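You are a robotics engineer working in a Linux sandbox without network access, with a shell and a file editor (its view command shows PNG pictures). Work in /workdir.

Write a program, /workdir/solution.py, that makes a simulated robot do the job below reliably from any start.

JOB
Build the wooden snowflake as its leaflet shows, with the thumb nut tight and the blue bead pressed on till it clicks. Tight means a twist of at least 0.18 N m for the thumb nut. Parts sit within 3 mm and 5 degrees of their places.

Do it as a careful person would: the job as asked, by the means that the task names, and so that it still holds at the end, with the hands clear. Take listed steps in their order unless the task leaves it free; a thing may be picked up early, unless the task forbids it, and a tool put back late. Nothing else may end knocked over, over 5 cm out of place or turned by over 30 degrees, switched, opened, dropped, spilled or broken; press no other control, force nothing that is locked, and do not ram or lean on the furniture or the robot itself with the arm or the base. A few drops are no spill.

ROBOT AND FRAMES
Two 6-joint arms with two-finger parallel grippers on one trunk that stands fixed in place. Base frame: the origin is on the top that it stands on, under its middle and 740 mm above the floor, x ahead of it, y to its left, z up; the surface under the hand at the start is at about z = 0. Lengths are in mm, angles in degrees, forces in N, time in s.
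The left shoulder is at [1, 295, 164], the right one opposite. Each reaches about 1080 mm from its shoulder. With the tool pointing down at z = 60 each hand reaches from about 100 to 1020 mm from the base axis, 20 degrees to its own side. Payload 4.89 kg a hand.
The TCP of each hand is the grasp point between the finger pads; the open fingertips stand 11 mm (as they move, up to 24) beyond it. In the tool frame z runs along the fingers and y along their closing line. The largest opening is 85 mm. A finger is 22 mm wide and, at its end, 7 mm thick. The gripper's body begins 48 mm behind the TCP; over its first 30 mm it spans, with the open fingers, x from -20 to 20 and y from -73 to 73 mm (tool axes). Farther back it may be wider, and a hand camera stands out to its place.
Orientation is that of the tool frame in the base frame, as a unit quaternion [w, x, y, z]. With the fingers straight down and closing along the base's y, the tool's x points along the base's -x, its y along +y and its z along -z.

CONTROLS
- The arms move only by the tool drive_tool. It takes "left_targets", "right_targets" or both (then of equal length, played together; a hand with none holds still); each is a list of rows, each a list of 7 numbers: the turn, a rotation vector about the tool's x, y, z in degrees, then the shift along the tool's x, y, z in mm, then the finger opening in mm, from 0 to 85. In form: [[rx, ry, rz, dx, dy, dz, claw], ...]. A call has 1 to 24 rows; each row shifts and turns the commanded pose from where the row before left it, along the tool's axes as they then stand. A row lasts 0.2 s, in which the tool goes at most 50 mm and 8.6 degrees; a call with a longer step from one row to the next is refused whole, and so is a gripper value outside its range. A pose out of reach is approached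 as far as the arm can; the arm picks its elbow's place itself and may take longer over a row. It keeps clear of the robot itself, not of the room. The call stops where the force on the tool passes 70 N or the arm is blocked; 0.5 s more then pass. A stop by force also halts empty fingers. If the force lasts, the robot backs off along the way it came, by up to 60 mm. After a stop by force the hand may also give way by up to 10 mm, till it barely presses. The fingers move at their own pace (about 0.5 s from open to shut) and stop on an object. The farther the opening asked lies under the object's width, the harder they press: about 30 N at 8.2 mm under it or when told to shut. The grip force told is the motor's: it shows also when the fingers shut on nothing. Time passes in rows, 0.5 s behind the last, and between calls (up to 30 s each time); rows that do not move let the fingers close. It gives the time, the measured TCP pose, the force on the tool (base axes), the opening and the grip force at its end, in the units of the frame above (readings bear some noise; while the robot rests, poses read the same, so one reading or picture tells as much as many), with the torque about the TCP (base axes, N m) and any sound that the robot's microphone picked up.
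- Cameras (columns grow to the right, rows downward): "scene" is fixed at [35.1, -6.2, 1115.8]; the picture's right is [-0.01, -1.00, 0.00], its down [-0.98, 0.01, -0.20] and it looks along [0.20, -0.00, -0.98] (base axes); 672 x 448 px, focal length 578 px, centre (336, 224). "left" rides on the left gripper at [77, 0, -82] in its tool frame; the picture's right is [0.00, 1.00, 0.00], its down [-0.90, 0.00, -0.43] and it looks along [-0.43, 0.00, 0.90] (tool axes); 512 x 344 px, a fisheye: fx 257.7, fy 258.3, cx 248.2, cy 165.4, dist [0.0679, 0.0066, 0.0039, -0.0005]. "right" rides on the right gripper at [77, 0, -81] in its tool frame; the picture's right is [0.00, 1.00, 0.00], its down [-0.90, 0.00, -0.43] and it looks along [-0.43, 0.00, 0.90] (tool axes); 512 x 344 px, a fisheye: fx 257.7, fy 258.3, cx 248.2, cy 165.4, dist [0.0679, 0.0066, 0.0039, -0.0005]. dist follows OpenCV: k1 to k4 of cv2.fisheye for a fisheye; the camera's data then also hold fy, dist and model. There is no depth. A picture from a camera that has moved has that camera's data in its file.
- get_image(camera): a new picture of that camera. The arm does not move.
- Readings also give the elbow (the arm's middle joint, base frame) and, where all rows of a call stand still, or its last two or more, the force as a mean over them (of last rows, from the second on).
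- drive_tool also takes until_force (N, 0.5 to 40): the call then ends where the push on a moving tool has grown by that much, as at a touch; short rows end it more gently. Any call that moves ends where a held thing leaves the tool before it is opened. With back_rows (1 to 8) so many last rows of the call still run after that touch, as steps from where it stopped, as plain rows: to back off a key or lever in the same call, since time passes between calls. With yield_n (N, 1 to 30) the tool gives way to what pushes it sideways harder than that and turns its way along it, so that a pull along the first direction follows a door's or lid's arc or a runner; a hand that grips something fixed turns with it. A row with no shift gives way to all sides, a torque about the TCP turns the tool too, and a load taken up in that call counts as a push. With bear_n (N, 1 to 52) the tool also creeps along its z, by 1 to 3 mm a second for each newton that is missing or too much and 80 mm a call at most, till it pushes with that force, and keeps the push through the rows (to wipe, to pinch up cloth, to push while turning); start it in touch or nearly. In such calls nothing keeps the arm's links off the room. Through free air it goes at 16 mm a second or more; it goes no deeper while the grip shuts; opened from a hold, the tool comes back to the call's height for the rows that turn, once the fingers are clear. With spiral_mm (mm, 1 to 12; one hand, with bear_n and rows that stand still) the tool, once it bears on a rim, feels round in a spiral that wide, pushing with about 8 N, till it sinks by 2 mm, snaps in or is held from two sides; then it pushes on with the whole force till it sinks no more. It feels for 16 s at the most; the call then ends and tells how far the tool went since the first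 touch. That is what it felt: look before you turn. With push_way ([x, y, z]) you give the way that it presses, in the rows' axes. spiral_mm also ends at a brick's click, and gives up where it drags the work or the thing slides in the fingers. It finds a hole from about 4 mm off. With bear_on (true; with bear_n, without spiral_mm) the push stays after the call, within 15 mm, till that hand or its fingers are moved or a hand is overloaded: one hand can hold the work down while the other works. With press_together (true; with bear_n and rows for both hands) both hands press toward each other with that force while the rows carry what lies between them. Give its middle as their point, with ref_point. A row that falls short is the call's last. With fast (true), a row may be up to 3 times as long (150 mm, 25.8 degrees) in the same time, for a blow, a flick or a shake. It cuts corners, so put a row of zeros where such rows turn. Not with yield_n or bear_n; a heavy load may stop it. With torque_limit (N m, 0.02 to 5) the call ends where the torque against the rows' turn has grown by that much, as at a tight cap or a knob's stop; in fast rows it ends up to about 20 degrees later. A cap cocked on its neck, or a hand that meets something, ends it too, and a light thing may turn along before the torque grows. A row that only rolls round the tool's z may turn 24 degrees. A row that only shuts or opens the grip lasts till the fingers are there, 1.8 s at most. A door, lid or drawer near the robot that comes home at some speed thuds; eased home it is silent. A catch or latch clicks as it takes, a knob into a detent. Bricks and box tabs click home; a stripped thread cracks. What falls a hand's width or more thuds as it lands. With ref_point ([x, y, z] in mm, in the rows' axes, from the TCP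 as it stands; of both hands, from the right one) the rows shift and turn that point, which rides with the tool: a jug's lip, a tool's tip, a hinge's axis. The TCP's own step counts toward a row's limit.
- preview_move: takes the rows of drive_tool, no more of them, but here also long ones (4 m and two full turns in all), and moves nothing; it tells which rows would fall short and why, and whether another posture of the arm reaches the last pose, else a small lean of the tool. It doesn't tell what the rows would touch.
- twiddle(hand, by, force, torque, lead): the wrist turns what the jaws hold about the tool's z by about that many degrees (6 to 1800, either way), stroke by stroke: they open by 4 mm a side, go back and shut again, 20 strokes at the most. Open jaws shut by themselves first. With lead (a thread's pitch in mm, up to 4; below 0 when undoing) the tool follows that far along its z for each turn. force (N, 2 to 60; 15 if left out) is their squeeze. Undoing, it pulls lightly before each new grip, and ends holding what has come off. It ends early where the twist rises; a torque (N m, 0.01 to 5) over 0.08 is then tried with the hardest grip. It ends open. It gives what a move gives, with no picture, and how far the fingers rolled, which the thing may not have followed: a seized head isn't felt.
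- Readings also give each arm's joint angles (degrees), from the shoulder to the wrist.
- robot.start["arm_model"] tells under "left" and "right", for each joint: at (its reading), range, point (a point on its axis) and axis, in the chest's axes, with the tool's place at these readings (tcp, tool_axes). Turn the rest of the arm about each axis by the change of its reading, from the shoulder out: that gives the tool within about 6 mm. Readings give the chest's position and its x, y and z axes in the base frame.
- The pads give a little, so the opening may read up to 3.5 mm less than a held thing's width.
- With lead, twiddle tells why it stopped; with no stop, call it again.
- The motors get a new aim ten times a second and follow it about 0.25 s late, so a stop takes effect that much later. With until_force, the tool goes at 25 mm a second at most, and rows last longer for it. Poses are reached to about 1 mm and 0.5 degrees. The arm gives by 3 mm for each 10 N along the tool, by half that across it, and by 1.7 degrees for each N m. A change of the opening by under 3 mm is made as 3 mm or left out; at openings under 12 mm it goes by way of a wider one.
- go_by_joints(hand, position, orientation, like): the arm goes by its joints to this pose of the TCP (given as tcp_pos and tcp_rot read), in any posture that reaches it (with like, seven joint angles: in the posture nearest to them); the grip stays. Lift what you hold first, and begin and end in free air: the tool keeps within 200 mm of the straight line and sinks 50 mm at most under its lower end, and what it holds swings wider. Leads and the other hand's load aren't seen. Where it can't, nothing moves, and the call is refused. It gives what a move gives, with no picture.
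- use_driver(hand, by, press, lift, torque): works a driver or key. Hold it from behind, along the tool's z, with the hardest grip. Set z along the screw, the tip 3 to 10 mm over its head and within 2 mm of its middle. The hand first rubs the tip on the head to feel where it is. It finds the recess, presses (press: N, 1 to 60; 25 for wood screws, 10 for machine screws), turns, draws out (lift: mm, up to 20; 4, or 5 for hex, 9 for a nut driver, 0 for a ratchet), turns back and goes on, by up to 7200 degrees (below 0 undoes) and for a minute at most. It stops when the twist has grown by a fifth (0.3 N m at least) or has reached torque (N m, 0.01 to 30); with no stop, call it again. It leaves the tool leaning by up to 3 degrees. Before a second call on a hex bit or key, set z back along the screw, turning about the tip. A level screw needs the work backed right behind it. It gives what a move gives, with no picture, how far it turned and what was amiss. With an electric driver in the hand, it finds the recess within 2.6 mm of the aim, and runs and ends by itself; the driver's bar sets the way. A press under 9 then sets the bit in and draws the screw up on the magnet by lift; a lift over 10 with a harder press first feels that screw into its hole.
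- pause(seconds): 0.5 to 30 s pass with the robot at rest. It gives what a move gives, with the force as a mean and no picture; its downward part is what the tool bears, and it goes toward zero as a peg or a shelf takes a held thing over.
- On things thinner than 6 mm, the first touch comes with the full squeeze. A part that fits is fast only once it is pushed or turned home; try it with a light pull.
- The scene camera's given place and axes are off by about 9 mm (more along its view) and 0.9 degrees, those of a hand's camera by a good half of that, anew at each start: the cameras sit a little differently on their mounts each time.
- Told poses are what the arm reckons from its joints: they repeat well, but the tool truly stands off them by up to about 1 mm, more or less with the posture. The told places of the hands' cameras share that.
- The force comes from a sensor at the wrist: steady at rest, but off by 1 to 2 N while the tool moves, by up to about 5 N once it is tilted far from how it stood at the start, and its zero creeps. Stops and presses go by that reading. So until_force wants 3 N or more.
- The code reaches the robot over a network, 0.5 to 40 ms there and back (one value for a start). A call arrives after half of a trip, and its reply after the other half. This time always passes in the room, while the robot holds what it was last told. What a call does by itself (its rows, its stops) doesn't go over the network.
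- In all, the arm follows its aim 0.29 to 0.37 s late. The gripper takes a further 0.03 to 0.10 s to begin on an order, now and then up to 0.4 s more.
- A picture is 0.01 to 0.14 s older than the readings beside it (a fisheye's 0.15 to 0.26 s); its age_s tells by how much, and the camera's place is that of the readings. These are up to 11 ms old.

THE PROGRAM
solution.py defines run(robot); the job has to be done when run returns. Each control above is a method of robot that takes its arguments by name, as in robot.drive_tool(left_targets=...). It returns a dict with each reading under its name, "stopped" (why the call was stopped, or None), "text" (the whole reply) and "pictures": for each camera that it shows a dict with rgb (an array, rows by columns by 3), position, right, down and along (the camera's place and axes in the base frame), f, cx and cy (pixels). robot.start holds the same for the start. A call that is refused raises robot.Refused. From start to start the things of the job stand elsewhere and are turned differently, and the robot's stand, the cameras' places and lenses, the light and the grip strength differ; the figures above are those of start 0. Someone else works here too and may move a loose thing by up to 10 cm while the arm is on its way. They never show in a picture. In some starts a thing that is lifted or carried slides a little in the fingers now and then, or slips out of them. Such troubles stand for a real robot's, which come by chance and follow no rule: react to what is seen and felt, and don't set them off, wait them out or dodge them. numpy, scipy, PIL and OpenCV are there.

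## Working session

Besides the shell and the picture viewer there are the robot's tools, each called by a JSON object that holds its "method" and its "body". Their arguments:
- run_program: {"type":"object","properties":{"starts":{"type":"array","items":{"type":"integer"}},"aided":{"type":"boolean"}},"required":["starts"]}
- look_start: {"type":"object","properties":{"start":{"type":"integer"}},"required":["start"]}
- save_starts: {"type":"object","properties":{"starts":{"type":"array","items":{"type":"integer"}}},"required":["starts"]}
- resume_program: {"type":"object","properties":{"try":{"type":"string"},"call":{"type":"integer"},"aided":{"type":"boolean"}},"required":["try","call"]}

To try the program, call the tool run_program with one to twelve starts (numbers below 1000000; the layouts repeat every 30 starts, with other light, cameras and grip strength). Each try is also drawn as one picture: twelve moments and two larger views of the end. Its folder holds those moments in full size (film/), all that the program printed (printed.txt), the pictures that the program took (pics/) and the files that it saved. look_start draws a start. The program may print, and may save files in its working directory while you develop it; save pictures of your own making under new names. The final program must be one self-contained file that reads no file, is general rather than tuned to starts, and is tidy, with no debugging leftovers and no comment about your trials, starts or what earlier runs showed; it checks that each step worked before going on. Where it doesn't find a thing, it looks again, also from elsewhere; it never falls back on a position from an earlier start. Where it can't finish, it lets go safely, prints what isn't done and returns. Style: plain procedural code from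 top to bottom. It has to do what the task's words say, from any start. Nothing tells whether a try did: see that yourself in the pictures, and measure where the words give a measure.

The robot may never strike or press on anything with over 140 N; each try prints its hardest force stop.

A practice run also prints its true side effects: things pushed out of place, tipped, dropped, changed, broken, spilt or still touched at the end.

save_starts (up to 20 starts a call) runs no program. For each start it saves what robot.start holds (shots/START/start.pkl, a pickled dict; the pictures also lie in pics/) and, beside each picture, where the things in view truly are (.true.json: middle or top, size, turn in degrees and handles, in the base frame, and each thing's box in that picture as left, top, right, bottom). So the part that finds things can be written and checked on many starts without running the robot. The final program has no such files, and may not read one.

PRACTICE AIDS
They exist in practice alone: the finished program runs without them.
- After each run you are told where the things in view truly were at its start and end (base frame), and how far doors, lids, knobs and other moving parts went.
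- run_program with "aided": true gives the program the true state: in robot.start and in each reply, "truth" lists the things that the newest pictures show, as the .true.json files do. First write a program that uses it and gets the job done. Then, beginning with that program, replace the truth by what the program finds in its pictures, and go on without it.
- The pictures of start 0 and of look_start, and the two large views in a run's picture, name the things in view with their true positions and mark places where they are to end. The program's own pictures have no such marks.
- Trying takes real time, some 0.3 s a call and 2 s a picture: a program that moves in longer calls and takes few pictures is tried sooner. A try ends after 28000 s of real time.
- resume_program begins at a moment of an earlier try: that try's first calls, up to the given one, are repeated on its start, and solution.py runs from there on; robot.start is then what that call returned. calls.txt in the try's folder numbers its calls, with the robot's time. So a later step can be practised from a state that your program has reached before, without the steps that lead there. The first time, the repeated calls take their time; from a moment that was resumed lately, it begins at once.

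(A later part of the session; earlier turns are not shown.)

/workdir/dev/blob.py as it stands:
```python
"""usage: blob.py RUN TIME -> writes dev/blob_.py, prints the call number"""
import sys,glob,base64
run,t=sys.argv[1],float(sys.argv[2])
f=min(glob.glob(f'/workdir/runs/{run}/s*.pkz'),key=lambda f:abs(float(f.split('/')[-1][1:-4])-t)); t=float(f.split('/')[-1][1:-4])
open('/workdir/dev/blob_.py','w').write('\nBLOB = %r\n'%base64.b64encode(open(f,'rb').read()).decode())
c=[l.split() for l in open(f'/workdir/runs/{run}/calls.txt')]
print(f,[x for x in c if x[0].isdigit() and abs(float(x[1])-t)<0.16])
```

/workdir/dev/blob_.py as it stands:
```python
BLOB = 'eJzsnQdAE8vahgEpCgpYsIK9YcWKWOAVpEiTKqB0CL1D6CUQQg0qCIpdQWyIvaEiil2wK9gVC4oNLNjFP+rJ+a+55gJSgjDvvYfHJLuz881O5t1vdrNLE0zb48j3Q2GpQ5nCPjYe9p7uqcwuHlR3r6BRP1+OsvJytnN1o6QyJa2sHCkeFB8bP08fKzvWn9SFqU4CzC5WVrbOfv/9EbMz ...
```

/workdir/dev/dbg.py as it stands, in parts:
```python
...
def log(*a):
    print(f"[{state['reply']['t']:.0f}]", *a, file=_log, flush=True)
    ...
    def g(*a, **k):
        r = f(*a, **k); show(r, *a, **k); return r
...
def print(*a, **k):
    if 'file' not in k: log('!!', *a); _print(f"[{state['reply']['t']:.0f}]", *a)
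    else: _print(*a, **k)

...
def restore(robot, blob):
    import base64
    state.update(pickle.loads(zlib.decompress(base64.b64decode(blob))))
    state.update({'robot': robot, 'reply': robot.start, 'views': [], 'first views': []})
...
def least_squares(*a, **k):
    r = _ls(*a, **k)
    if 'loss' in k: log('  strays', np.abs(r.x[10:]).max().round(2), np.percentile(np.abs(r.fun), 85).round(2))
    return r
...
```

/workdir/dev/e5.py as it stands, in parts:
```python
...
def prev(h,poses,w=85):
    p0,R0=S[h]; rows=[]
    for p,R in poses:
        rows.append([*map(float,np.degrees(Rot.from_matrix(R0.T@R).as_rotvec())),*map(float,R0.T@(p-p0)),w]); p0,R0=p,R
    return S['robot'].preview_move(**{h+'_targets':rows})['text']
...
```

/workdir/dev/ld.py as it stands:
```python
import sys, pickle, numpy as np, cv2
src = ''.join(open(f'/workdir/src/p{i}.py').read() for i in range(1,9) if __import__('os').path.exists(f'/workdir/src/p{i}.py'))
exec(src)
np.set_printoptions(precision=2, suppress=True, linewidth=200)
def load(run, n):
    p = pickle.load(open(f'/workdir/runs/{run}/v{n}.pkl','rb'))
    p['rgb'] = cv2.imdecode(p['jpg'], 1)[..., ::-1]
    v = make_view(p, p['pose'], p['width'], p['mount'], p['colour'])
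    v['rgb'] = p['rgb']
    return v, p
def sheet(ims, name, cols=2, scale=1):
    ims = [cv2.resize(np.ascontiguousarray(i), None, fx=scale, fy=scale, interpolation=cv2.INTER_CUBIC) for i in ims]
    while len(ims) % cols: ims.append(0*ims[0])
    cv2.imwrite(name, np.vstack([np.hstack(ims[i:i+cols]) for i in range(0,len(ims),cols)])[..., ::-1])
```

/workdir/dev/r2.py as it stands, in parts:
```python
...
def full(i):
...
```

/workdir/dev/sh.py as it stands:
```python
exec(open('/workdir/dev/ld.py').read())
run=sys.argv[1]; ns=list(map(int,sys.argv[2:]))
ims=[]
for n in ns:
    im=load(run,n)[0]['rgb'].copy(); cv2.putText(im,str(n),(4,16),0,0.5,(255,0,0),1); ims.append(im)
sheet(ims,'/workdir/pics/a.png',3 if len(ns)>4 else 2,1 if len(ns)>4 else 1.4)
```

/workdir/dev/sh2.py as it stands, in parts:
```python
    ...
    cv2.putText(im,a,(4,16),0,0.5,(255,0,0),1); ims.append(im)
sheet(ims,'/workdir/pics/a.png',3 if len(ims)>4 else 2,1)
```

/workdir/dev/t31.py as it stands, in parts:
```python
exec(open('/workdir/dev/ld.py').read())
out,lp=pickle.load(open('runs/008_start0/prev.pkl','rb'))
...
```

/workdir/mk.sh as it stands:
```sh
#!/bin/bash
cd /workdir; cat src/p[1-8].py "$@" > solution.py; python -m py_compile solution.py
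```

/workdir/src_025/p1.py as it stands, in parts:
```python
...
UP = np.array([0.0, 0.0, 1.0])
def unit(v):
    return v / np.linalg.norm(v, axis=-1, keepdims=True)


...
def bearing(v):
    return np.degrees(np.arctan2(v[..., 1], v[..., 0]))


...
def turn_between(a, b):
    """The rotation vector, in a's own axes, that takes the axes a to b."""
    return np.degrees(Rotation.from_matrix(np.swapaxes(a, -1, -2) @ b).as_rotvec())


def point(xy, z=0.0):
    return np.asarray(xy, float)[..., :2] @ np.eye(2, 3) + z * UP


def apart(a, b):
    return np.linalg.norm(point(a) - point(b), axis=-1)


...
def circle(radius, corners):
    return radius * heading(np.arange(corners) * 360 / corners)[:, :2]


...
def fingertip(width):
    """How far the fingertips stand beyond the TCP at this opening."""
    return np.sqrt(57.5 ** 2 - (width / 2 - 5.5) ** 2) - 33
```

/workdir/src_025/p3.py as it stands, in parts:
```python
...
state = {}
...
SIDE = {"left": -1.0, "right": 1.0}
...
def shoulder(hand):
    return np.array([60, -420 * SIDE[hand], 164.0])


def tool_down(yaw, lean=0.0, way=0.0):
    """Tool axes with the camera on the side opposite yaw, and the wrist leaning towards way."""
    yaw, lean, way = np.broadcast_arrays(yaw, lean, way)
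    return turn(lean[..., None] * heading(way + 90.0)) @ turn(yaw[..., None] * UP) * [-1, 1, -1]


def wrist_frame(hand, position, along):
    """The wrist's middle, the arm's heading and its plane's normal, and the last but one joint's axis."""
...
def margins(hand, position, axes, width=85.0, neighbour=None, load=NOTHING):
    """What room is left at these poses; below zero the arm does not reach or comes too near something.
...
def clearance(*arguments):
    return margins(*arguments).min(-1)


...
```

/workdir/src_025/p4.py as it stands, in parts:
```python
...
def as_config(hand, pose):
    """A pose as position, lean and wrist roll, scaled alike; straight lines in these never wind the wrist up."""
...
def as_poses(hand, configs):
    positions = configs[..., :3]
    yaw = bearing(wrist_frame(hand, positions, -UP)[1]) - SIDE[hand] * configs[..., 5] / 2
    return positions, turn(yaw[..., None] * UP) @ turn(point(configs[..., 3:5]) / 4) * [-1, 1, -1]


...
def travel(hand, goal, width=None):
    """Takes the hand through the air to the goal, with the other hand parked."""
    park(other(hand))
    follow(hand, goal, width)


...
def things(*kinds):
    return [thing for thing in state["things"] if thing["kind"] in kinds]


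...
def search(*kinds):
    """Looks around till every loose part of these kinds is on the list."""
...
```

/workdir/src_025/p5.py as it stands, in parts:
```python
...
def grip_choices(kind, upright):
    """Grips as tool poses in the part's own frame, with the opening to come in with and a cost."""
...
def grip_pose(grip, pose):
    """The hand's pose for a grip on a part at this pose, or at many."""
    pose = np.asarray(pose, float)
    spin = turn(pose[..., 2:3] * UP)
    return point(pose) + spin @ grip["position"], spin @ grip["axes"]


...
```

```bash
cd /workdir && cat > dev/t32.py <<'E'
exec(open('/workdir/dev/ld.py').read())
import collections
out=pickle.load(open('runs/029_start25/prev.pkl','rb'))
print(collections.Counter(re.sub(r'by [-\d.]+|and [\d.]+','#',o[5])[:130] for o in out).most_common(8))
D=[]
for h,a,b,R,w,text in out:
    if 'short: row 7 ' not in text or 'body' not in text: continue
    s,deg=map(float,re.search(r'short by ([\d.]+) mm and ([\d.]+)',text).groups())
    if deg>0: continue
    D.append((h,b+s*unit(a-b),R,w))
print(len(D))
def seg(a,b,n=25): return a+np.linspace(0,1,n)[:,None]*(b-a)
def parts(hand,position,axes,w):
    along=axes[:,2]; wrist,forward,normal,axis=wrist_frame(hand,position,along)
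    base,bend=shoulder(hand),wrist-100*axis
    out,up=((bend-base)*forward).sum(-1),bend[2]-base[2]
    elbow=np.arccos(np.clip((out**2+up**2-425**2-392**2)/(2*425*392),-1,1))
    lift=np.arctan2(out,up)-np.arctan2(392*np.sin(elbow),425+392*np.cos(elbow))
    u=np.sin(lift)*forward+np.cos(lift)*UP; top=base+425*u; f=unit(bend-127*normal-top-7*normal)
    A={'sh':(seg(base-100*UP,base+20*UP),60),'foot':(seg(base-164*UP,base-100*UP),75),'uh':(seg(base+38*normal,base+158*normal),60),'ut':(seg(base+138*normal,base+138*normal+400*u),50),
       'fa':(seg(top+7*normal+10*f,top+7*normal+390*f),38)}
    T=lambda x,y,z: position+axes@[x,y,z]
    B={'fa':A['fa'],'w1':(seg(bend-147*normal,bend-7*normal),40),'w2':(seg(bend-10*axis,bend+110*axis),40),'w3':(seg(wrist-20*along,wrist+100*along),40),
       'body':(seg(T(0,0,-140),T(0,0,-80)),38),'cam':(seg(T(78,0,-92),T(78,0,-92.1)),27),'kn':(seg(T(0,-48,-58),T(0,48,-58)),24),
       'tip':(np.vstack([seg(T(0,s*(w/2+4),fingertip(w)-8),T(0,s*(w/2+14),fingertip(w)-50)) for s in (-1,1)]),11)}
    return {(b,a):np.linalg.norm(A[a][0][:,None]-B[b][0],axis=-1).min()-A[a][1]-B[b][1] for a in A for b in B if not (a=='fa' and b in('fa','w1','w2')) and not (b=='fa' and a in ('ut',))},np.degrees(elbow)
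G=[parts(*d) for d in D]; keys=list(G[0][0]); M=np.array([[g[0][k] for k in keys] for g in G]); el=np.array([g[1] for g in G])
pickle.dump((D,keys,M,el),open('/tmp/self.pkl','wb'))
np.set_printoptions(precision=0)
for i,k in enumerate(keys):
    p=np.percentile(M[:,i],[0,2,5,10,20,30,50])
    if p[0]<60: print(k,p,(M.argmin(1)==i).sum())
print(np.percentile(el,[50,80,90,100]))
print(np.percentile(M.min(1),[0,5,25,50,75,90,95,99,100]))
E
python dev/t32.py
```

```text
[("right hand would fall short: row 7 (row 7: the arm would meet the robot's body; short # mm # degrees; no clear posture reaches the", 600), ("left hand would fall short: row 7 (row 7: the arm would meet the robot's body; short # mm # degrees; no clear posture reaches the ", 200)]
800
('fa', 'sh') [39. 39. 40. 41. 48. 66. 95.] 0
('w1', 'sh') [37. 37. 38. 39. 46. 65. 96.] 67
('body', 'sh') [41. 56. 61. 68. 73. 77. 88.] 0
('cam', 'sh') [11. 15. 22. 34. 52. 66. 97.] 4
('kn', 'sh') [24. 33. 36. 39. 45. 53. 63.] 3
('tip', 'sh') [ 7. 17. 23. 27. 35. 43. 61.] 12
('body', 'foot') [33. 54. 61. 67. 75. 79. 89.] 0
('cam', 'foot') [ 21.  24.  41.  54.  74.  91. 111.] 0
('kn', 'foot') [30. 39. 42. 46. 51. 56. 68.] 3
('tip', 'foot') [-4.  7. 11. 17. 27. 34. 45.] 154
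('fa', 'uh') [ 54.  57.  57.  58.  66.  85. 114.] 0
('w1', 'uh') [ 49.  52.  52.  53.  61.  80. 110.] 0
('w2', 'uh') [ 44.  46.  46.  48.  57.  77. 108.] 0
('w3', 'uh') [49. 56. 62. 66. 73. 79. 88.] 0
('body', 'uh') [25. 35. 41. 46. 52. 56. 64.] 0
('cam', 'uh') [-8. -1.  4.  9. 14. 24. 60.] 246
('kn', 'uh') [ 9. 16. 20. 24. 29. 32. 39.] 211
('tip', 'uh') [ 6. 16. 21. 26. 34. 40. 55.] 88
('w1', 'ut') [ 48.  50.  51.  51.  59.  76. 103.] 0
('w2', 'ut') [40. 41. 42. 43. 51. 69. 97.] 10
('w3', 'ut') [ 59.  68.  74.  77.  86.  92. 101.] 0
('body', 'ut') [37. 49. 55. 60. 69. 73. 81.] 0
('cam', 'ut') [17. 21. 24. 26. 33. 48. 88.] 0
('kn', 'ut') [35. 39. 42. 43. 46. 49. 62.] 0
('tip', 'ut') [32. 39. 44. 49. 58. 66. 82.] 0
('cam', 'fa') [ 32.  53.  65.  76.  93. 109. 128.] 2
[151. 158. 159. 160.]
[-8.  4. 14. 24. 33. 38. 41. 43. 46.]
```

```bash
cd /workdir && cat > dev/t33.py <<'E'
exec(open('/workdir/dev/ld.py').read())
D,keys,M,el=pickle.load(open('/tmp/self.pkl','rb'))
# tool-limited stops only
arm=np.array([k[0] in('fa','w1','w2','w3') for k in keys])
sel=M[:,arm].min(1)>45
print(sel.sum(), np.percentile(M[~sel][:,arm].min(1),[0,25,50,75]))
P=np.array([d[1] for d in D]); R=np.array([d[2] for d in D]); W=np.array([d[3] for d in D]); 
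B=np.array([shoulder(d[0]) for d in D]); N=np.array([wrist_frame(d[0],d[1],d[2][:,2])[2] for d in D])
def segd(X,a,b):
    d=(b-a)[:,None]; t=np.clip(((X-a[:,None])*d).sum(-1)/(d*d).sum(-1),0,1); return np.linalg.norm(X-a[:,None]-t[...,None]*d,axis=-1)
def gaps(q,usew):
    balls=q[5:].reshape(-1,4); balls=np.vstack([balls,balls*[1,-1,1,1]])
    loc=np.tile(balls[None,:,:3],(len(P),1,1))
    if usew:
        k=len(balls)//2
        for j,s in ((0,1),(k,-1),(1,1),(k+1,-1)): loc[:,j,1]+=s*(W-83)/2*(1 if j%k==0 else .5); loc[:,j,2]+=(fingertip(W)-fingertip(83))*(1 if j%k==0 else .5)
    X=P[:,None]+np.einsum('nij,nkj->nki',R,loc)
    g1=segd(X,B+q[0]*N,B+q[1]*N)-60; g2=segd(X,B+q[2]*UP,B+q[3]*UP)-q[4]
    return np.stack([g1,g2],-1)-balls[None,:,3,None]
for usew in (0,1):
    q0=np.r_[38,158,-100,20,60, 0,46,0,40, 0,55,-50,45, 78,0,-92,35, 0,0,-100,70, 0,20,-30,40]
    f=lambda q: np.r_[gaps(q,usew).min((1,2))[sel], np.minimum(gaps(q,usew).min((1,2))[~sel],0), (q-q0)*0.03]
    r=least_squares(f,q0,loss='soft_l1',f_scale=2); e=gaps(r.x,usew).min((1,2))[sel]
    print(usew,np.percentile(e,[0,2,10,50,90,98,100])); print(r.x[:5]); print(r.x[5:].reshape(-1,4))
    g=gaps(r.x,usew)[sel]; k=g.reshape(len(g),-1).argmin(1); print(np.bincount(k,minlength=20).reshape(2,-1,2).sum(0).T)
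E
python dev/t33.py
```

```text
647 [36.91 37.78 38.57 40.9 ]
0 [-19.38 -15.24 -10.39   0.34   8.71  16.76  24.07]
[  23.88  151.99 -162.8    23.15   66.82]
[[   2.29   46.98   -8.5    35.53]
 [   3.43   59.25  -54.99   42.17]
 [  75.06    0.   -100.86   43.38]
 [   0.     -0.   -100.     70.  ]
 [  -0.18   20.16  -29.38   40.11]]
[[136 187 143   0   1]
 [159  17   4   0   0]]
1 [-22.61 -18.29 -10.97   0.18  10.99  20.34  25.35]
[  37.63  156.05 -107.84   17.54   68.71]
[[  1.54  56.98  -4.53  30.34]
 [  3.24  64.55 -50.97  43.42]
 [ 79.75   0.   -96.47  37.63]
 [ -0.65   0.8  -99.94  71.03]
 [ -0.31  19.98 -30.12  39.67]]
[[ 57 261 136   0   1]
 [123  59  10   0   0]]
```

```bash
cd /workdir && cat >> dev/t33.py <<'E'
import matplotlib; matplotlib.use('Agg'); import matplotlib.pyplot as plt
usew=0; r=least_squares(f,q0,loss='soft_l1',f_scale=2); g=gaps(r.x,0); e=g.min((1,2)); k=g.reshape(len(g),-1).argmin(1)%10
S=np.array([SIDE[d[0]] for d in D]); th=S*bearing(P-B)
fig,ax=plt.subplots(2,3,figsize=(15,9))
for a,x,n in zip(ax.ravel(),(th,P[:,2]+np.random.randn(len(P))*2,W+np.random.randn(len(P)),S*bearing(R[:,:,1])-th,np.degrees(np.arccos(-R[:,2,2])),apart(P,B)),'th z w yaw lean r'.split()):
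    a.scatter((x%180 if n=='yaw' else x)[sel],e[sel],c=k[sel],s=8,cmap='tab10',vmin=0,vmax=9); a.set_title(n)
plt.savefig('pics/a.png',dpi=80)
E
python dev/t33.py >/dev/null 2>/tmp/err; tail -2 /tmp/err
```

```text
    ^^^^^^^^^^^^^^^^^
ModuleNotFoundError: No module named 'matplotlib'
```

```bash
cd /workdir && sed -i '/^import matplotlib/,$d' dev/t33.py && cat > dev/plot.py <<'E'
def scatter(xs,y,c,names,path='/workdir/pics/a.png'):
    ims=[]; col=[(200,0,0),(0,140,0),(0,0,220),(200,140,0),(160,0,160),(0,160,160),(0,0,0),(120,120,120),(255,120,120),(120,120,255)]
    for x,n in zip(xs,names):
        im=np.full((360,460,3),255,np.uint8)
        X=20+420*(x-x.min())/np.ptp(x); Y=340-320*(y-y.min())/np.ptp(y)
        for a,b,k in zip(X,Y,c): cv2.circle(im,(int(a),int(b)),2,col[int(k)%10],-1)
        cv2.putText(im,f'{n} {x.min():.0f}..{x.max():.0f}  y {y.min():.0f}..{y.max():.0f}',(4,14),0,0.5,(0,0,0),1); ims.append(im)
    sheet(ims,path,3)
E
cat >> dev/t33.py <<'E'
exec(open('dev/plot.py').read())
usew=0; r=least_squares(f,q0,loss='soft_l1',f_scale=2); g=gaps(r.x,0); e=g.min((1,2)); k=g.reshape(len(g),-1).argmin(1)%10
S=np.array([SIDE[d[0]] for d in D]); th=S*bearing(P-B)
scatter([x[sel] for x in (th,P[:,2]+np.random.randn(len(P))*2,W+np.random.randn(len(P)),(S*bearing(-R[:,:,0])-th+180)%360-180,np.degrees(np.arccos(-R[:,2,2])),apart(P,B))],e[sel],k[sel],'th z w yaw lean r'.split())
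E
python dev/t33.py >/dev/null 2>/tmp/err; tail -2 /tmp/err
```

```text
(no output)
```

View /workdir/pics/a.png

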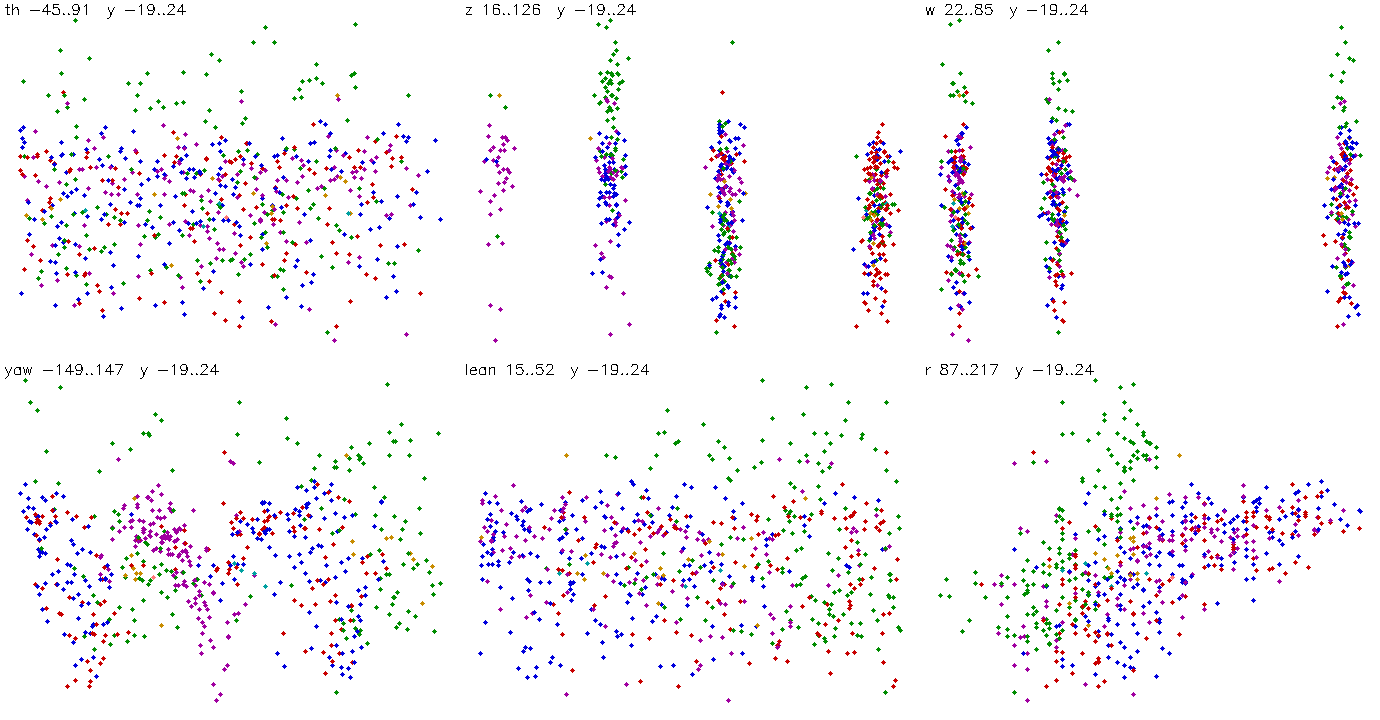

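```bash
cd /workdir && cat > dev/t34.py <<'E'
exec(open('/workdir/dev/t33.py').read().split('def gaps')[0])
exec(open('dev/plot.py').read())
def gaps(q):
    balls=q[5:].reshape(-1,4); balls=np.vstack([balls,balls*[1,-1,1,1]])
    X=P[:,None]+np.einsum('nij,kj->nki',R,balls[:,:3])
    g1=segd(X,B+q[0]*N,B+q[1]*N)-60; g2=segd(X,B+q[2]*UP,B+q[3]*UP)-q[4]
    return np.stack([g1,g2],-1)-balls[None,:,3,None]
best=None; rng=np.random.default_rng(0)
for it in range(14):
    q0=np.r_[38,158,-100,20,60, 0,2,0,60, 0,2,-50,70, 60,2,-92,35, 0,2,-100,70, 0,20,-30,60, 0,45,5,20]+rng.normal(0,12,29)*(it>0)
    f=lambda q: np.r_[gaps(q).min((1,2))[sel], np.minimum(gaps(q).min((1,2))[~sel],0), (q-q0)*0.01]
    r=least_squares(f,q0,loss='soft_l1',f_scale=2,max_nfev=60)
    if best is None or r.cost<best.cost: best=r
r=best; g=gaps(r.x); e=g.min((1,2)); k=g.reshape(len(g),-1).argmin(1)%12
print(np.percentile(e[sel],[0,2,10,50,90,98,100])); print(r.x[:5]); print(r.x[5:].reshape(-1,4)); print(np.bincount(k[sel],minlength=12).reshape(-1,2).T)
S=np.array([SIDE[d[0]] for d in D]); th=S*bearing(P-B)
scatter([x[sel] for x in (th,P[:,2]+np.random.randn(len(P))*2,W+np.random.randn(len(P)),(S*bearing(-R[:,:,0])-th+180)%360-180,np.degrees(np.arccos(-R[:,2,2])),apart(P,B))],e[sel],k[sel],'th z w yaw lean r'.split())
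E
time python dev/t34.py
```

```text
647 [36.91 37.78 38.57 40.9 ]
[-18.45 -10.59  -3.98   0.06   7.17  17.54  21.43]
[ 136.93  136.93 -124.     32.86   58.71]
[[   0.09   44.19   -3.67   42.58]
 [  -1.5    12.68  -42.88   44.9 ]
 [  81.3    -4.46 -101.07   42.75]
 [ -17.93    6.1  -103.34   68.82]
 [   0.23   58.76  -49.11   48.24]
 [   6.23   40.54    1.15   26.16]]
[[ 78   0 136   7 163   0]
 [204   0  17   0  42   0]]
real	0m58.680s
user	1m50.793s
sys	0m0.121s
```

```bash
cd /workdir && python dev/blob.py 025_start8 657 && cat > dev/r_prev3.py <<'E'

def run(robot):
    restore(robot, BLOB)
    t = things('short')[0]
    for hand, start in (("right", (np.array([400., -330, 150]), tool_down(20))), ("left", (np.array([330., -100, 130]), tool_down(-60)))):
        travel(hand, start, 85); a = as_config(hand, start); n = 0
        c = [(min(clearance(hand, p, x, g['open']), clearance(hand, p + 40 * UP, x, g['open'])), g, p, x) for g in grip_choices('short', False) for p, x in [grip_pose(g, t['pose'])] if g['open'] - g['width'] < 10]
        for m, g, p, x in sorted(c, key=lambda o: -o[0])[:32]:
            b = as_config(hand, (p + 40 * UP + 60 * unit(point(p - shoulder('right'))), x))
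            poses = list(zip(*as_poses(hand, np.linspace(a, b, 7)[1:]))) + [(p + 40 * UP, x), (p, x)]
            rows, last = [], state["aim"][hand]
            for pose in poses:
                rows.append([*turn_between(last[1], pose[1]), *((pose[0] - last[0]) @ last[1]), float(g['open'])]); last = pose
            r = robot.preview_move(**{f"{hand}_targets": np.array(rows).tolist()})
            log(hand, g['along'], g['twist'], g['lean'], g['tilt'], margins(hand, p, x, g['open']).round(), re.sub('.*would fall short|the arm would|no clear.*', '', r['text'])[:70])
E
./mk.sh dev/dbg.py dev/blob_.py dev/r_prev3.py
```

```text
/workdir/runs/025_start8/s00657.2.pkz [['457', '657.2', 's', 'drive_tool']]
```

{"method": "resume_program", "body": {"try": "025_start8", "call": 457}}

```text
start 8: the program ran to its end; ended at 670 s after 67 calls; force stops 0; side effects: none; picture: runs/030_start8/film.png
truly, at the start (base frame, mm): snowflake hub middle [236.0, -54.0, 25.0], turned 93.0 degrees; long snowflake arm middle [316.0, 158.0, 6.0], turned 136.0 degrees; short snowflake arm middle [340.0, -308.0, 6.0], turned 104.0 degrees; long snowflake arm middle [210.0, 277.0, 6.0], turned -11.0 degrees; short snowflake arm middle [430.0, -243.0, 6.0], turned 69.0 degrees; long snowflake arm middle [265.0, 353.0, 6.0], turned 6.0 degrees; short snowflake arm middle [557.0, -476.0, 6.0], turned -97.0 degrees; long snowflake arm middle [201.0, 455.0, 6.0], turned -162.0 degrees; short snowflake arm middle [270.0, -180.0, 6.0], turned -43.0 degrees; long snowflake arm middle [539.0, 301.0, 6.0], turned 179.0 degrees; short snowflake arm middle [191.0, -446.0, 6.0], turned 128.0 degrees; long snowflake arm middle [454.0, 181.0, 6.0], turned -177.0 degrees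; short snowflake arm middle [492.0, -142.0, 6.0], turned 94.0 degrees; long snowflake arm middle [434.0, 356.0, 6.0], turned 1.0 degrees; short snowflake arm middle [470.0, -430.0, 6.0], turned 103.0 degrees; long snowflake arm middle [589.0, 400.0, 6.0], turned 142.0 degrees
truly, at the end (base frame, mm): snowflake hub middle [250.0, -25.0, 25.0], turned 92.0 degrees; long snowflake arm middle [245.0, 69.0, 6.0], turned 94.0 degrees; short snowflake arm middle [328.0, -53.0, 6.0], turned -20.0 degrees; long snowflake arm middle [344.0, -20.0, 6.0], turned 3.0 degrees; short snowflake arm middle [278.0, 52.0, 6.0], turned 71.0 degrees; long snowflake arm middle [320.0, -89.0, 6.0], turned -42.0 degrees; short snowflake arm middle [222.0, -102.0, 6.0], turned -109.0 degrees; long snowflake arm middle [255.0, -118.0, 6.0], turned -87.0 degrees; short snowflake arm middle [324.0, 10.0, 6.0], turned 25.0 degrees; long snowflake arm middle [157.0, -30.0, 6.0], turned -176.0 degrees; short snowflake arm middle [191.0, -446.0, 6.0], turned 128.0 degrees; long snowflake arm middle [181.0, 38.0, 6.0], turned 138.0 degrees; short snowflake arm middle [215.0, 48.0, 6.0], turned 116.0 degrees; long snowflake arm middle [187.0, -94.0, 6.0], turned -132.0 degrees; short snowflake arm middle [177.0, -60.0, 6.0], turned -153.0 degrees; long snowflake arm middle [313.0, 44.0, 6.0], turned 47.0 degrees
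```

```bash
cd /workdir && cut -c1-150 runs/030_start8/log.txt | sed 's/\[6[0-9]*\] //; s/  */ /g; s/meet the//; s/short by//' | awk 'NR<=20 || (NR>33 && NR<52)'
```

```text
right 0 270 50 0 [ 79. 31. 5. 147. 11.] : row 7, 8 (row 7:  robot's body;  9.0 mm and 0.0 deg
right 0 270 40 0 [ 72. 11. -3. 154. 18.] : row 7, 8 (row 7:  robot's body;  11.0 mm and 0.0 de
right 30 205 50 14 [ -4. 54. 2. 184. 11.] every row is in reach
right 30 25 -30 -14 [ 40. -13. 7. 115. 21.] : row 6, 7, 8 (row 6: joint 6 at its end (1 is at the shoulder); short
right 0 0 -30 0 [-14. 9. 5. 155. 20.] : row 6, 7, 8 (row 6: joint 6 at its end (1 is at the shoulder); short
right 0 0 -15 -14 [ 39. -17. -11. 53. 29.] : row 8 (row 8:  robot's body;  6.0 mm and 0.0 degree
right -28 0 -15 0 [ -1. -2. -18. 65. 38.] : row 7, 8 (row 7:  robot's body;  10.0 mm and 0.0 de
right -28 0 -15 -14 [ 18. -20. 6. 104. 28.] every row is in reach
right 30 0 -30 -14 [ 18. -21. -9. 123. 22.] : row 7, 8 (row 7:  robot's body;  11.0 mm and 0.0 de
right 30 25 -30 0 [ 28. 9. -1. 102. 20.] : row 7, 8 (row 7:  robot's body;  6.0 mm and 0.0 deg
right 30 205 40 14 [ 17. 35. -22. 185. 19.] every row is in reach
right 0 0 -30 -14 [ -3. -23. 18. 171. 21.] : row 7, 8 (row 7: joint 6 at its end (1 is at the shoulder); 
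right 0 180 30 14 [ -3. 29. -24. 171. 24.] : row 8 (row 8:  robot's body;  28.0 mm and 0.0 degre
right -28 180 30 14 [-24. 41. 2. 210. 24.] every row is in reach
right -28 0 -30 -14 [-24. -25. 44. 210. 20.] : row 7, 8 (row 7: joint 6 at its end (1 is at the shoulder); 
right 0 90 -30 0 [ 71. -8. -26. 113. 12.] : row 7, 8 (row 7:  robot's body;  11.0 mm and 0.0 de
right 0 270 30 0 [ 71. -8. -26. 113. 24.] : row 7, 8 (row 7:  robot's body;  11.0 mm and 0.0 de
right 30 0 -15 -14 [ 62. -13. -26. -3. 30.] : row 7, 8 (row 7:  robot's body;  24.0 mm and 0.0 de
right -28 180 15 14 [ 27. 11. -25. 104. 28.] : row 7, 8 (row 7:  robot's body;  4.0 mm and 0.0 deg
right 30 335 -30 -14 [ 4. 8. -29. 123. 21.] : row 7, 8 (row 7:  robot's body;  29.0 mm and 0.0 de
left 0 270 50 0 [ 95. 104. 259. -8. 11.] : row 7, 8 (row 7:  robot's body;  7.0 mm and 0.0 deg
left 0 270 40 0 [ 92. 144. 259. -9. 18.] : row 7, 8 (row 7:  robot's body;  9.0 mm and 0.0 deg
left 0 90 -30 0 [ 86. 184. 259. -13. 12.] : row 7, 8 (row 7:  robot's body;  10.0 mm and 0.0 de
left 0 270 30 0 [ 86. 184. 259. -13. 24.] : row 7, 8 (row 7:  robot's body;  10.0 mm and 0.0 de
left 30 25 -15 -14 [ 93. 137. 259. -8. 29.] : row 8 (row 8:  robot's body;  40.0 mm and 0.0 degre
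left 30 0 -15 -14 [ 62. 35. 259. -15. 30.] : row 7, 8 (row 7:  robot's body;  19.0 mm and 0.0 de
left -28 0 0 -14 [ 36. 36. 259. -16. 28.] every row is in reach
left 0 0 -15 -14 [ 39. 32. 259. -16. 29.] : row 6, 7 (row 6: joint 3 at its end (1 is at the shoulder); 
left 0 0 0 -14 [ 58. 39. 259. -18. 28.] : row 8 (row 8:  other arm;  23.0 mm and 0.0 degrees;
left 30 205 40 14 [ 79. 32. 259. -19. 19.] : row 6, 7 (row 6: joint 3 at its end (1 is at the shoulder); 
left 0 90 -15 0 [ 76. 153. 259. -27. 29.] : row 7, 8 (row 7:  robot's body;  10.0 mm and 0.0 de
left 0 270 15 0 [ 68. 153. 259. -27. 29.] : row 7, 8 (row 7:  robot's body;  10.0 mm and 0.0 de
left 0 180 15 14 [ 70. 39. 259. -29. 29.] : row 6, 7 (row 6: joint 3 at its end (1 is at the shoulder); 
left -28 180 0 14 [ 64. 115. 259. -23. 28.] every row is in reach
left 30 25 -15 0 [ 75. 72. 259. -33. 38.] : row 7, 8 (row 7:  robot's body;  17.0 mm and 0.0 de
left 30 335 0 -14 [ 55. -10. 259. -36. 29.] : row 7, 8 (row 7:  robot's body;  35.0 mm and 0.0 de
left 30 0 0 -14 [ 81. 41. 259. -38. 29.] : row 7, 8 (row 7:  robot's body;  28.0 mm and 0.0 de
left 30 205 30 14 [ 84. 100. 259. -42. 24.] every row is in reach
```

```bash
cd /workdir && awk -F'[][]' '$2>=535 && $2<=690' runs/025_start18/log.txt | grep -v "plan\|lineup" | cut -c1-190 | head -70; for a in "25 246 256" "26 255 265"; do set -- $a; echo == $1; awk -F'[][]' -v a=$2 -v b=$3 '$2>=a && $2<=b' runs/025_start$1/log.txt | cut -c1-190; done
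```

```text
[539] took left short [ 465.88 -354.03 -152.62] cost 0 w 19.7 32.6 [30.22  0.07 26.7 ]
[544]   fit 62 short d [ 0.08 -0.38] 1.06 z 0.66 [-0.72  0.02] vis 0.97 fit 1.0 76
[544]   fit 62 short d [ 0.07 -0.38] 1.06 z 0.66 [-0.72  0.02] vis 0.97 fit 1.0 76
[544]   fit 62 flake d [ 0.61 -1.5 ] 0.19 z -0.0 [-0. -0.] vis 0.36 fit 0.65 628
[544]   fit 62 hub d [-0.1  -0.75] -0.19 z 0.0 [ 0. -0.] vis 0.36 fit 1.0 182
[544] hub 62 [258.22 -17.54  38.99]
[544] obs 62 left [231. -72. 135.] seen  list bchnss
[547]   drive left [ 204.6 -116.3   26.9] [-0.6  0.   0.8] ["stopped in row 5 (left hand): the force on the tool changed by as much as was asked; the commanded pose now lies on the row's lin
[548]   fit 63 short d [2.36 0.02] 0.64 z 0.0 [0. 0.] vis 0.94 fit 1.0 48
[548] !! fit_arm: the arm did not drop into its pocket
[557] put [ 295.   -245.    228.96]
[559] obs 64 left [ 336. -205.  183.] seen ss list bchnsss
[566] took left short [ 295.16 -244.92 -131.  ] cost 0 w 19.7 32.0 [29.29 -0.   26.4 ]
[569]   fit 65 short d [-0.25 -0.23] 1.2 z 0.12 [-0.47  0.02] vis 0.97 fit 1.0 74
[569]   fit 65 short d [-0.25 -0.23] 1.2 z 0.13 [-0.47  0.02] vis 0.97 fit 1.0 74
[569]   fit 65 flake d [0.2 0.7] 0.23 z -0.0 [-0. -0.] vis 0.36 fit 0.6 628
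[569]   fit 65 hub d [-0.08 -0.79] -0.17 z 0.0 [ 0. -0.] vis 0.36 fit 1.0 182
[569] hub 65 [258.37 -17.53  39.05]
[569] obs 65 left [232. -74. 137.] seen  list bchnss
[574]   fit 66 short d [ 1.25 -0.33] 0.74 z 0.0 [0. 0.] vis 0.98 fit 1.0 46
[577] SEATED left 9
[586] obs 67 right [ 685. -309.  168.] seen s list bchnss
[594] !! fit_arm: the fingers missed the short part
[599] obs 68 right [ 244. -376.  185.] seen sn list bchnss
[607] took right short [ 212.   -395.01  303.09] cost 300 w 74.8 31.5 [-0.09  3.12 19.4 ]
[614] put [ 270.   -250.    345.71]
[618] obs 69 right [ 216. -239.  182.] seen sn list bchnss
[624] took right short [ 269.72 -249.94  -14.26] cost 0 w 19.7 32.0 [30.26  0.07 26.1 ]
[628]   fit 70 short d [ 0.   -0.05] -0.85 z 0.37 [-0.45  0.04] vis 0.97 fit 1.0 76
[628]   fit 70 short d [ 0.   -0.05] -0.85 z 0.37 [-0.45  0.04] vis 0.97 fit 1.0 76
[628]   fit 70 flake d [0.01 2.23] -0.07 z -0.0 [0. 0.] vis 0.33 fit 0.81 664
[628]   fit 70 hub d [-0.11 -0.74] 0.02 z 0.0 [-0. -0.] vis 0.34 fit 1.0 148
[628] hub 70 [257.35 -16.43  38.98]
[628] obs 70 right [314. -50. 135.] seen  list bchns
[635]   fit 71 short d [-0.03  0.04] 0.04 z 0.0 [-0.  0.] vis 0.96 fit 1.0 48
[638] SEATED right 13
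[645] obs 72 right [ 685. -310.  168.] seen s list bchns
[654] !! fit_arm: the fingers missed the short part
[657] obs 73 right [ 687. -284.  187.] seen s list bchns
[664] !! fit_arm: the fingers missed the short part
[668] obs 74 right [ 691. -279.  187.] seen s list bchns
[675] !! fit_arm: the fingers missed the short part
[682] obs 75 right [ 571. -303.  131.] seen s list bchns
[690] took right short [ 658.06 -202.44  318.7 ] cost 300 w 74.8 31.4 [-0.09 -2.64 19.8 ]
== 25
[249]   fit 31 long d [ 0.71 -0.39] -0.46 z -0.4 [-0.38  0.02] vis 0.9 fit 1.0 62
[249]   fit 31 long d [ 0.71 -0.39] -0.46 z -0.39 [-0.38  0.01] vis 0.9 fit 1.0 62
[249]   fit 31 hub d [-0.57  1.27] 0.05 z 0.0 [ 0. -0.] vis 0.37 fit 1.0 602
[249] hub 31 [349.37  51.01   5.13]
[249] obs 31 left [321.  18. 136.] seen s list bchllllnssssssss
[251]   lineup 0.8 [-0.19  0.15] -0.07
[253]   drive left [294.3 -17.4  28.7] [-0.2  0.2  0.8] ["stopped in row 5 (left hand): the force on the tool changed by as much as was asked; the commanded pose now lies on the row's line, 
[254]   fit 32 long d [-0.09 -0.04] 0.16 z -0.0 [0. 0.] vis 0.65 fit 1.0 20
[254] !! fit_arm: the arm did not drop into its pocket
== 26
[258]   fit 31 long d [1.17 0.54] 5.1 z 0.43 [ 0.72 -0.09] vis 0.86 fit 1.0 64
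[258]   fit 31 long d [1.17 0.54] 5.09 z 0.44 [ 0.7 -0.1] vis 0.86 fit 1.0 64
[258]   fit 31 hub d [-0.14 -0.35] 0.03 z 0.0 [0. 0.] vis 0.47 fit 1.0 602
[258] hub 31 [275.8   48.66  26.  ]
[258] obs 31 right [236.  61. 138.] seen  list bchllllnssssssss
[260]   lineup 1.7 [-0.82  0.01] 0.6
[262]   drive right [192.9  76.6  32.9] [0.1 0.1 1. ] ["stopped in row 5 (right hand): the force on the tool changed by as much as was asked; the commanded pose now lies on the row's line, a
[263]   fit 32 long d [1.63 0.48] 2.64 z 0.0 [ 0. -0.] vis 0.6 fit 1.0 20
[263] !! fit_arm: the arm did not drop into its pocket
```

```bash
cd /workdir && cat > dev/t35.py <<'E'
exec(open('/workdir/dev/ld.py').read())
for n in (67,72,73,74):
    v,p=load('025_start18',n); t=min([t for t in p['things'] if t['kind']=='short'],key=lambda t:apart(t['pose'],[653,-205]))
    print(n,t['pose'],[(g['along'],g['twist'],g['lean'],g['tilt'],g['open'],g['position'].round(1)) for g in grip_choices('short',False) if np.linalg.norm(turn_between(grip_pose(g,t['pose'])[1],p['pose'][1]))<6])
E
python dev/t35.py; awk '$2>585 && $2<600' runs/025_start18/calls.txt; python dev/sh.py 025_start18 67 72 74 75
```

```text
67 [ 652.85 -204.66  299.97] [(30, 180, 0, 14, 33.5, array([30. , -5.9, 31.4])), (30, 180, 0, 14, 27.5, array([30. , -5.9, 30.6])), (0, 180, 0, 14, 29.6, array([-0. , -5.9, 30.5])), (0, 180, 0, 14, 23.6, array([-0. , -5.9, 29.8])), (-28, 180, 0, 14, 23, array([-28. ,  -5.9,  29.7])), (-28, 180, 0, 14, 17, array([-28. ,  -5.9,  29. ]))]
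72 [ 652.39 -204.64  300.1 ] [(30, 180, 0, 14, 33.5, array([30. , -5.9, 31.4])), (30, 180, 0, 14, 27.5, array([30. , -5.9, 30.6])), (0, 180, 0, 14, 29.6, array([-0. , -5.9, 30.5])), (0, 180, 0, 14, 23.6, array([-0. , -5.9, 29.8])), (-28, 180, 0, 14, 23, array([-28. ,  -5.9,  29.7])), (-28, 180, 0, 14, 17, array([-28. ,  -5.9,  29. ]))]
73 [ 653.76 -205.12  309.71] [(30, 180, 15, 14, 33.5, array([26.5, -5.9, 33.2])), (30, 180, 15, 14, 27.5, array([26.5, -5.9, 32.5])), (0, 180, 15, 14, 29.6, array([-3.5, -5.9, 32.4])), (0, 180, 15, 14, 23.6, array([-3.5, -5.9, 31.7])), (-28, 180, 15, 14, 23, array([-31.5,  -5.9,  31.6])), (-28, 180, 15, 14, 17, array([-31.5,  -5.9,  30.9]))]
74 [ 656.59 -202.44  310.81] [(30, 180, 15, 14, 33.5, array([26.5, -5.9, 33.2])), (30, 180, 15, 14, 27.5, array([26.5, -5.9, 32.5])), (0, 180, 15, 14, 29.6, array([-3.5, -5.9, 32.4])), (0, 180, 15, 14, 23.6, array([-3.5, -5.9, 31.7])), (-28, 180, 15, 14, 23, array([-31.5,  -5.9,  31.6])), (-28, 180, 15, 14, 17, array([-31.5,  -5.9,  30.9]))]
417 585.2 s drive_tool
418 586.2 s pause
419 586.2 s get_image
420 587.2 s drive_tool
421 588.0 s drive_tool
422 590.8 s drive_tool
423 592.0 s drive_tool
424 593.5 s drive_tool
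425 594.7 s drive_tool
426 598.2 s drive_tool
427 599.2 s pause
428 599.2 s get_image
```

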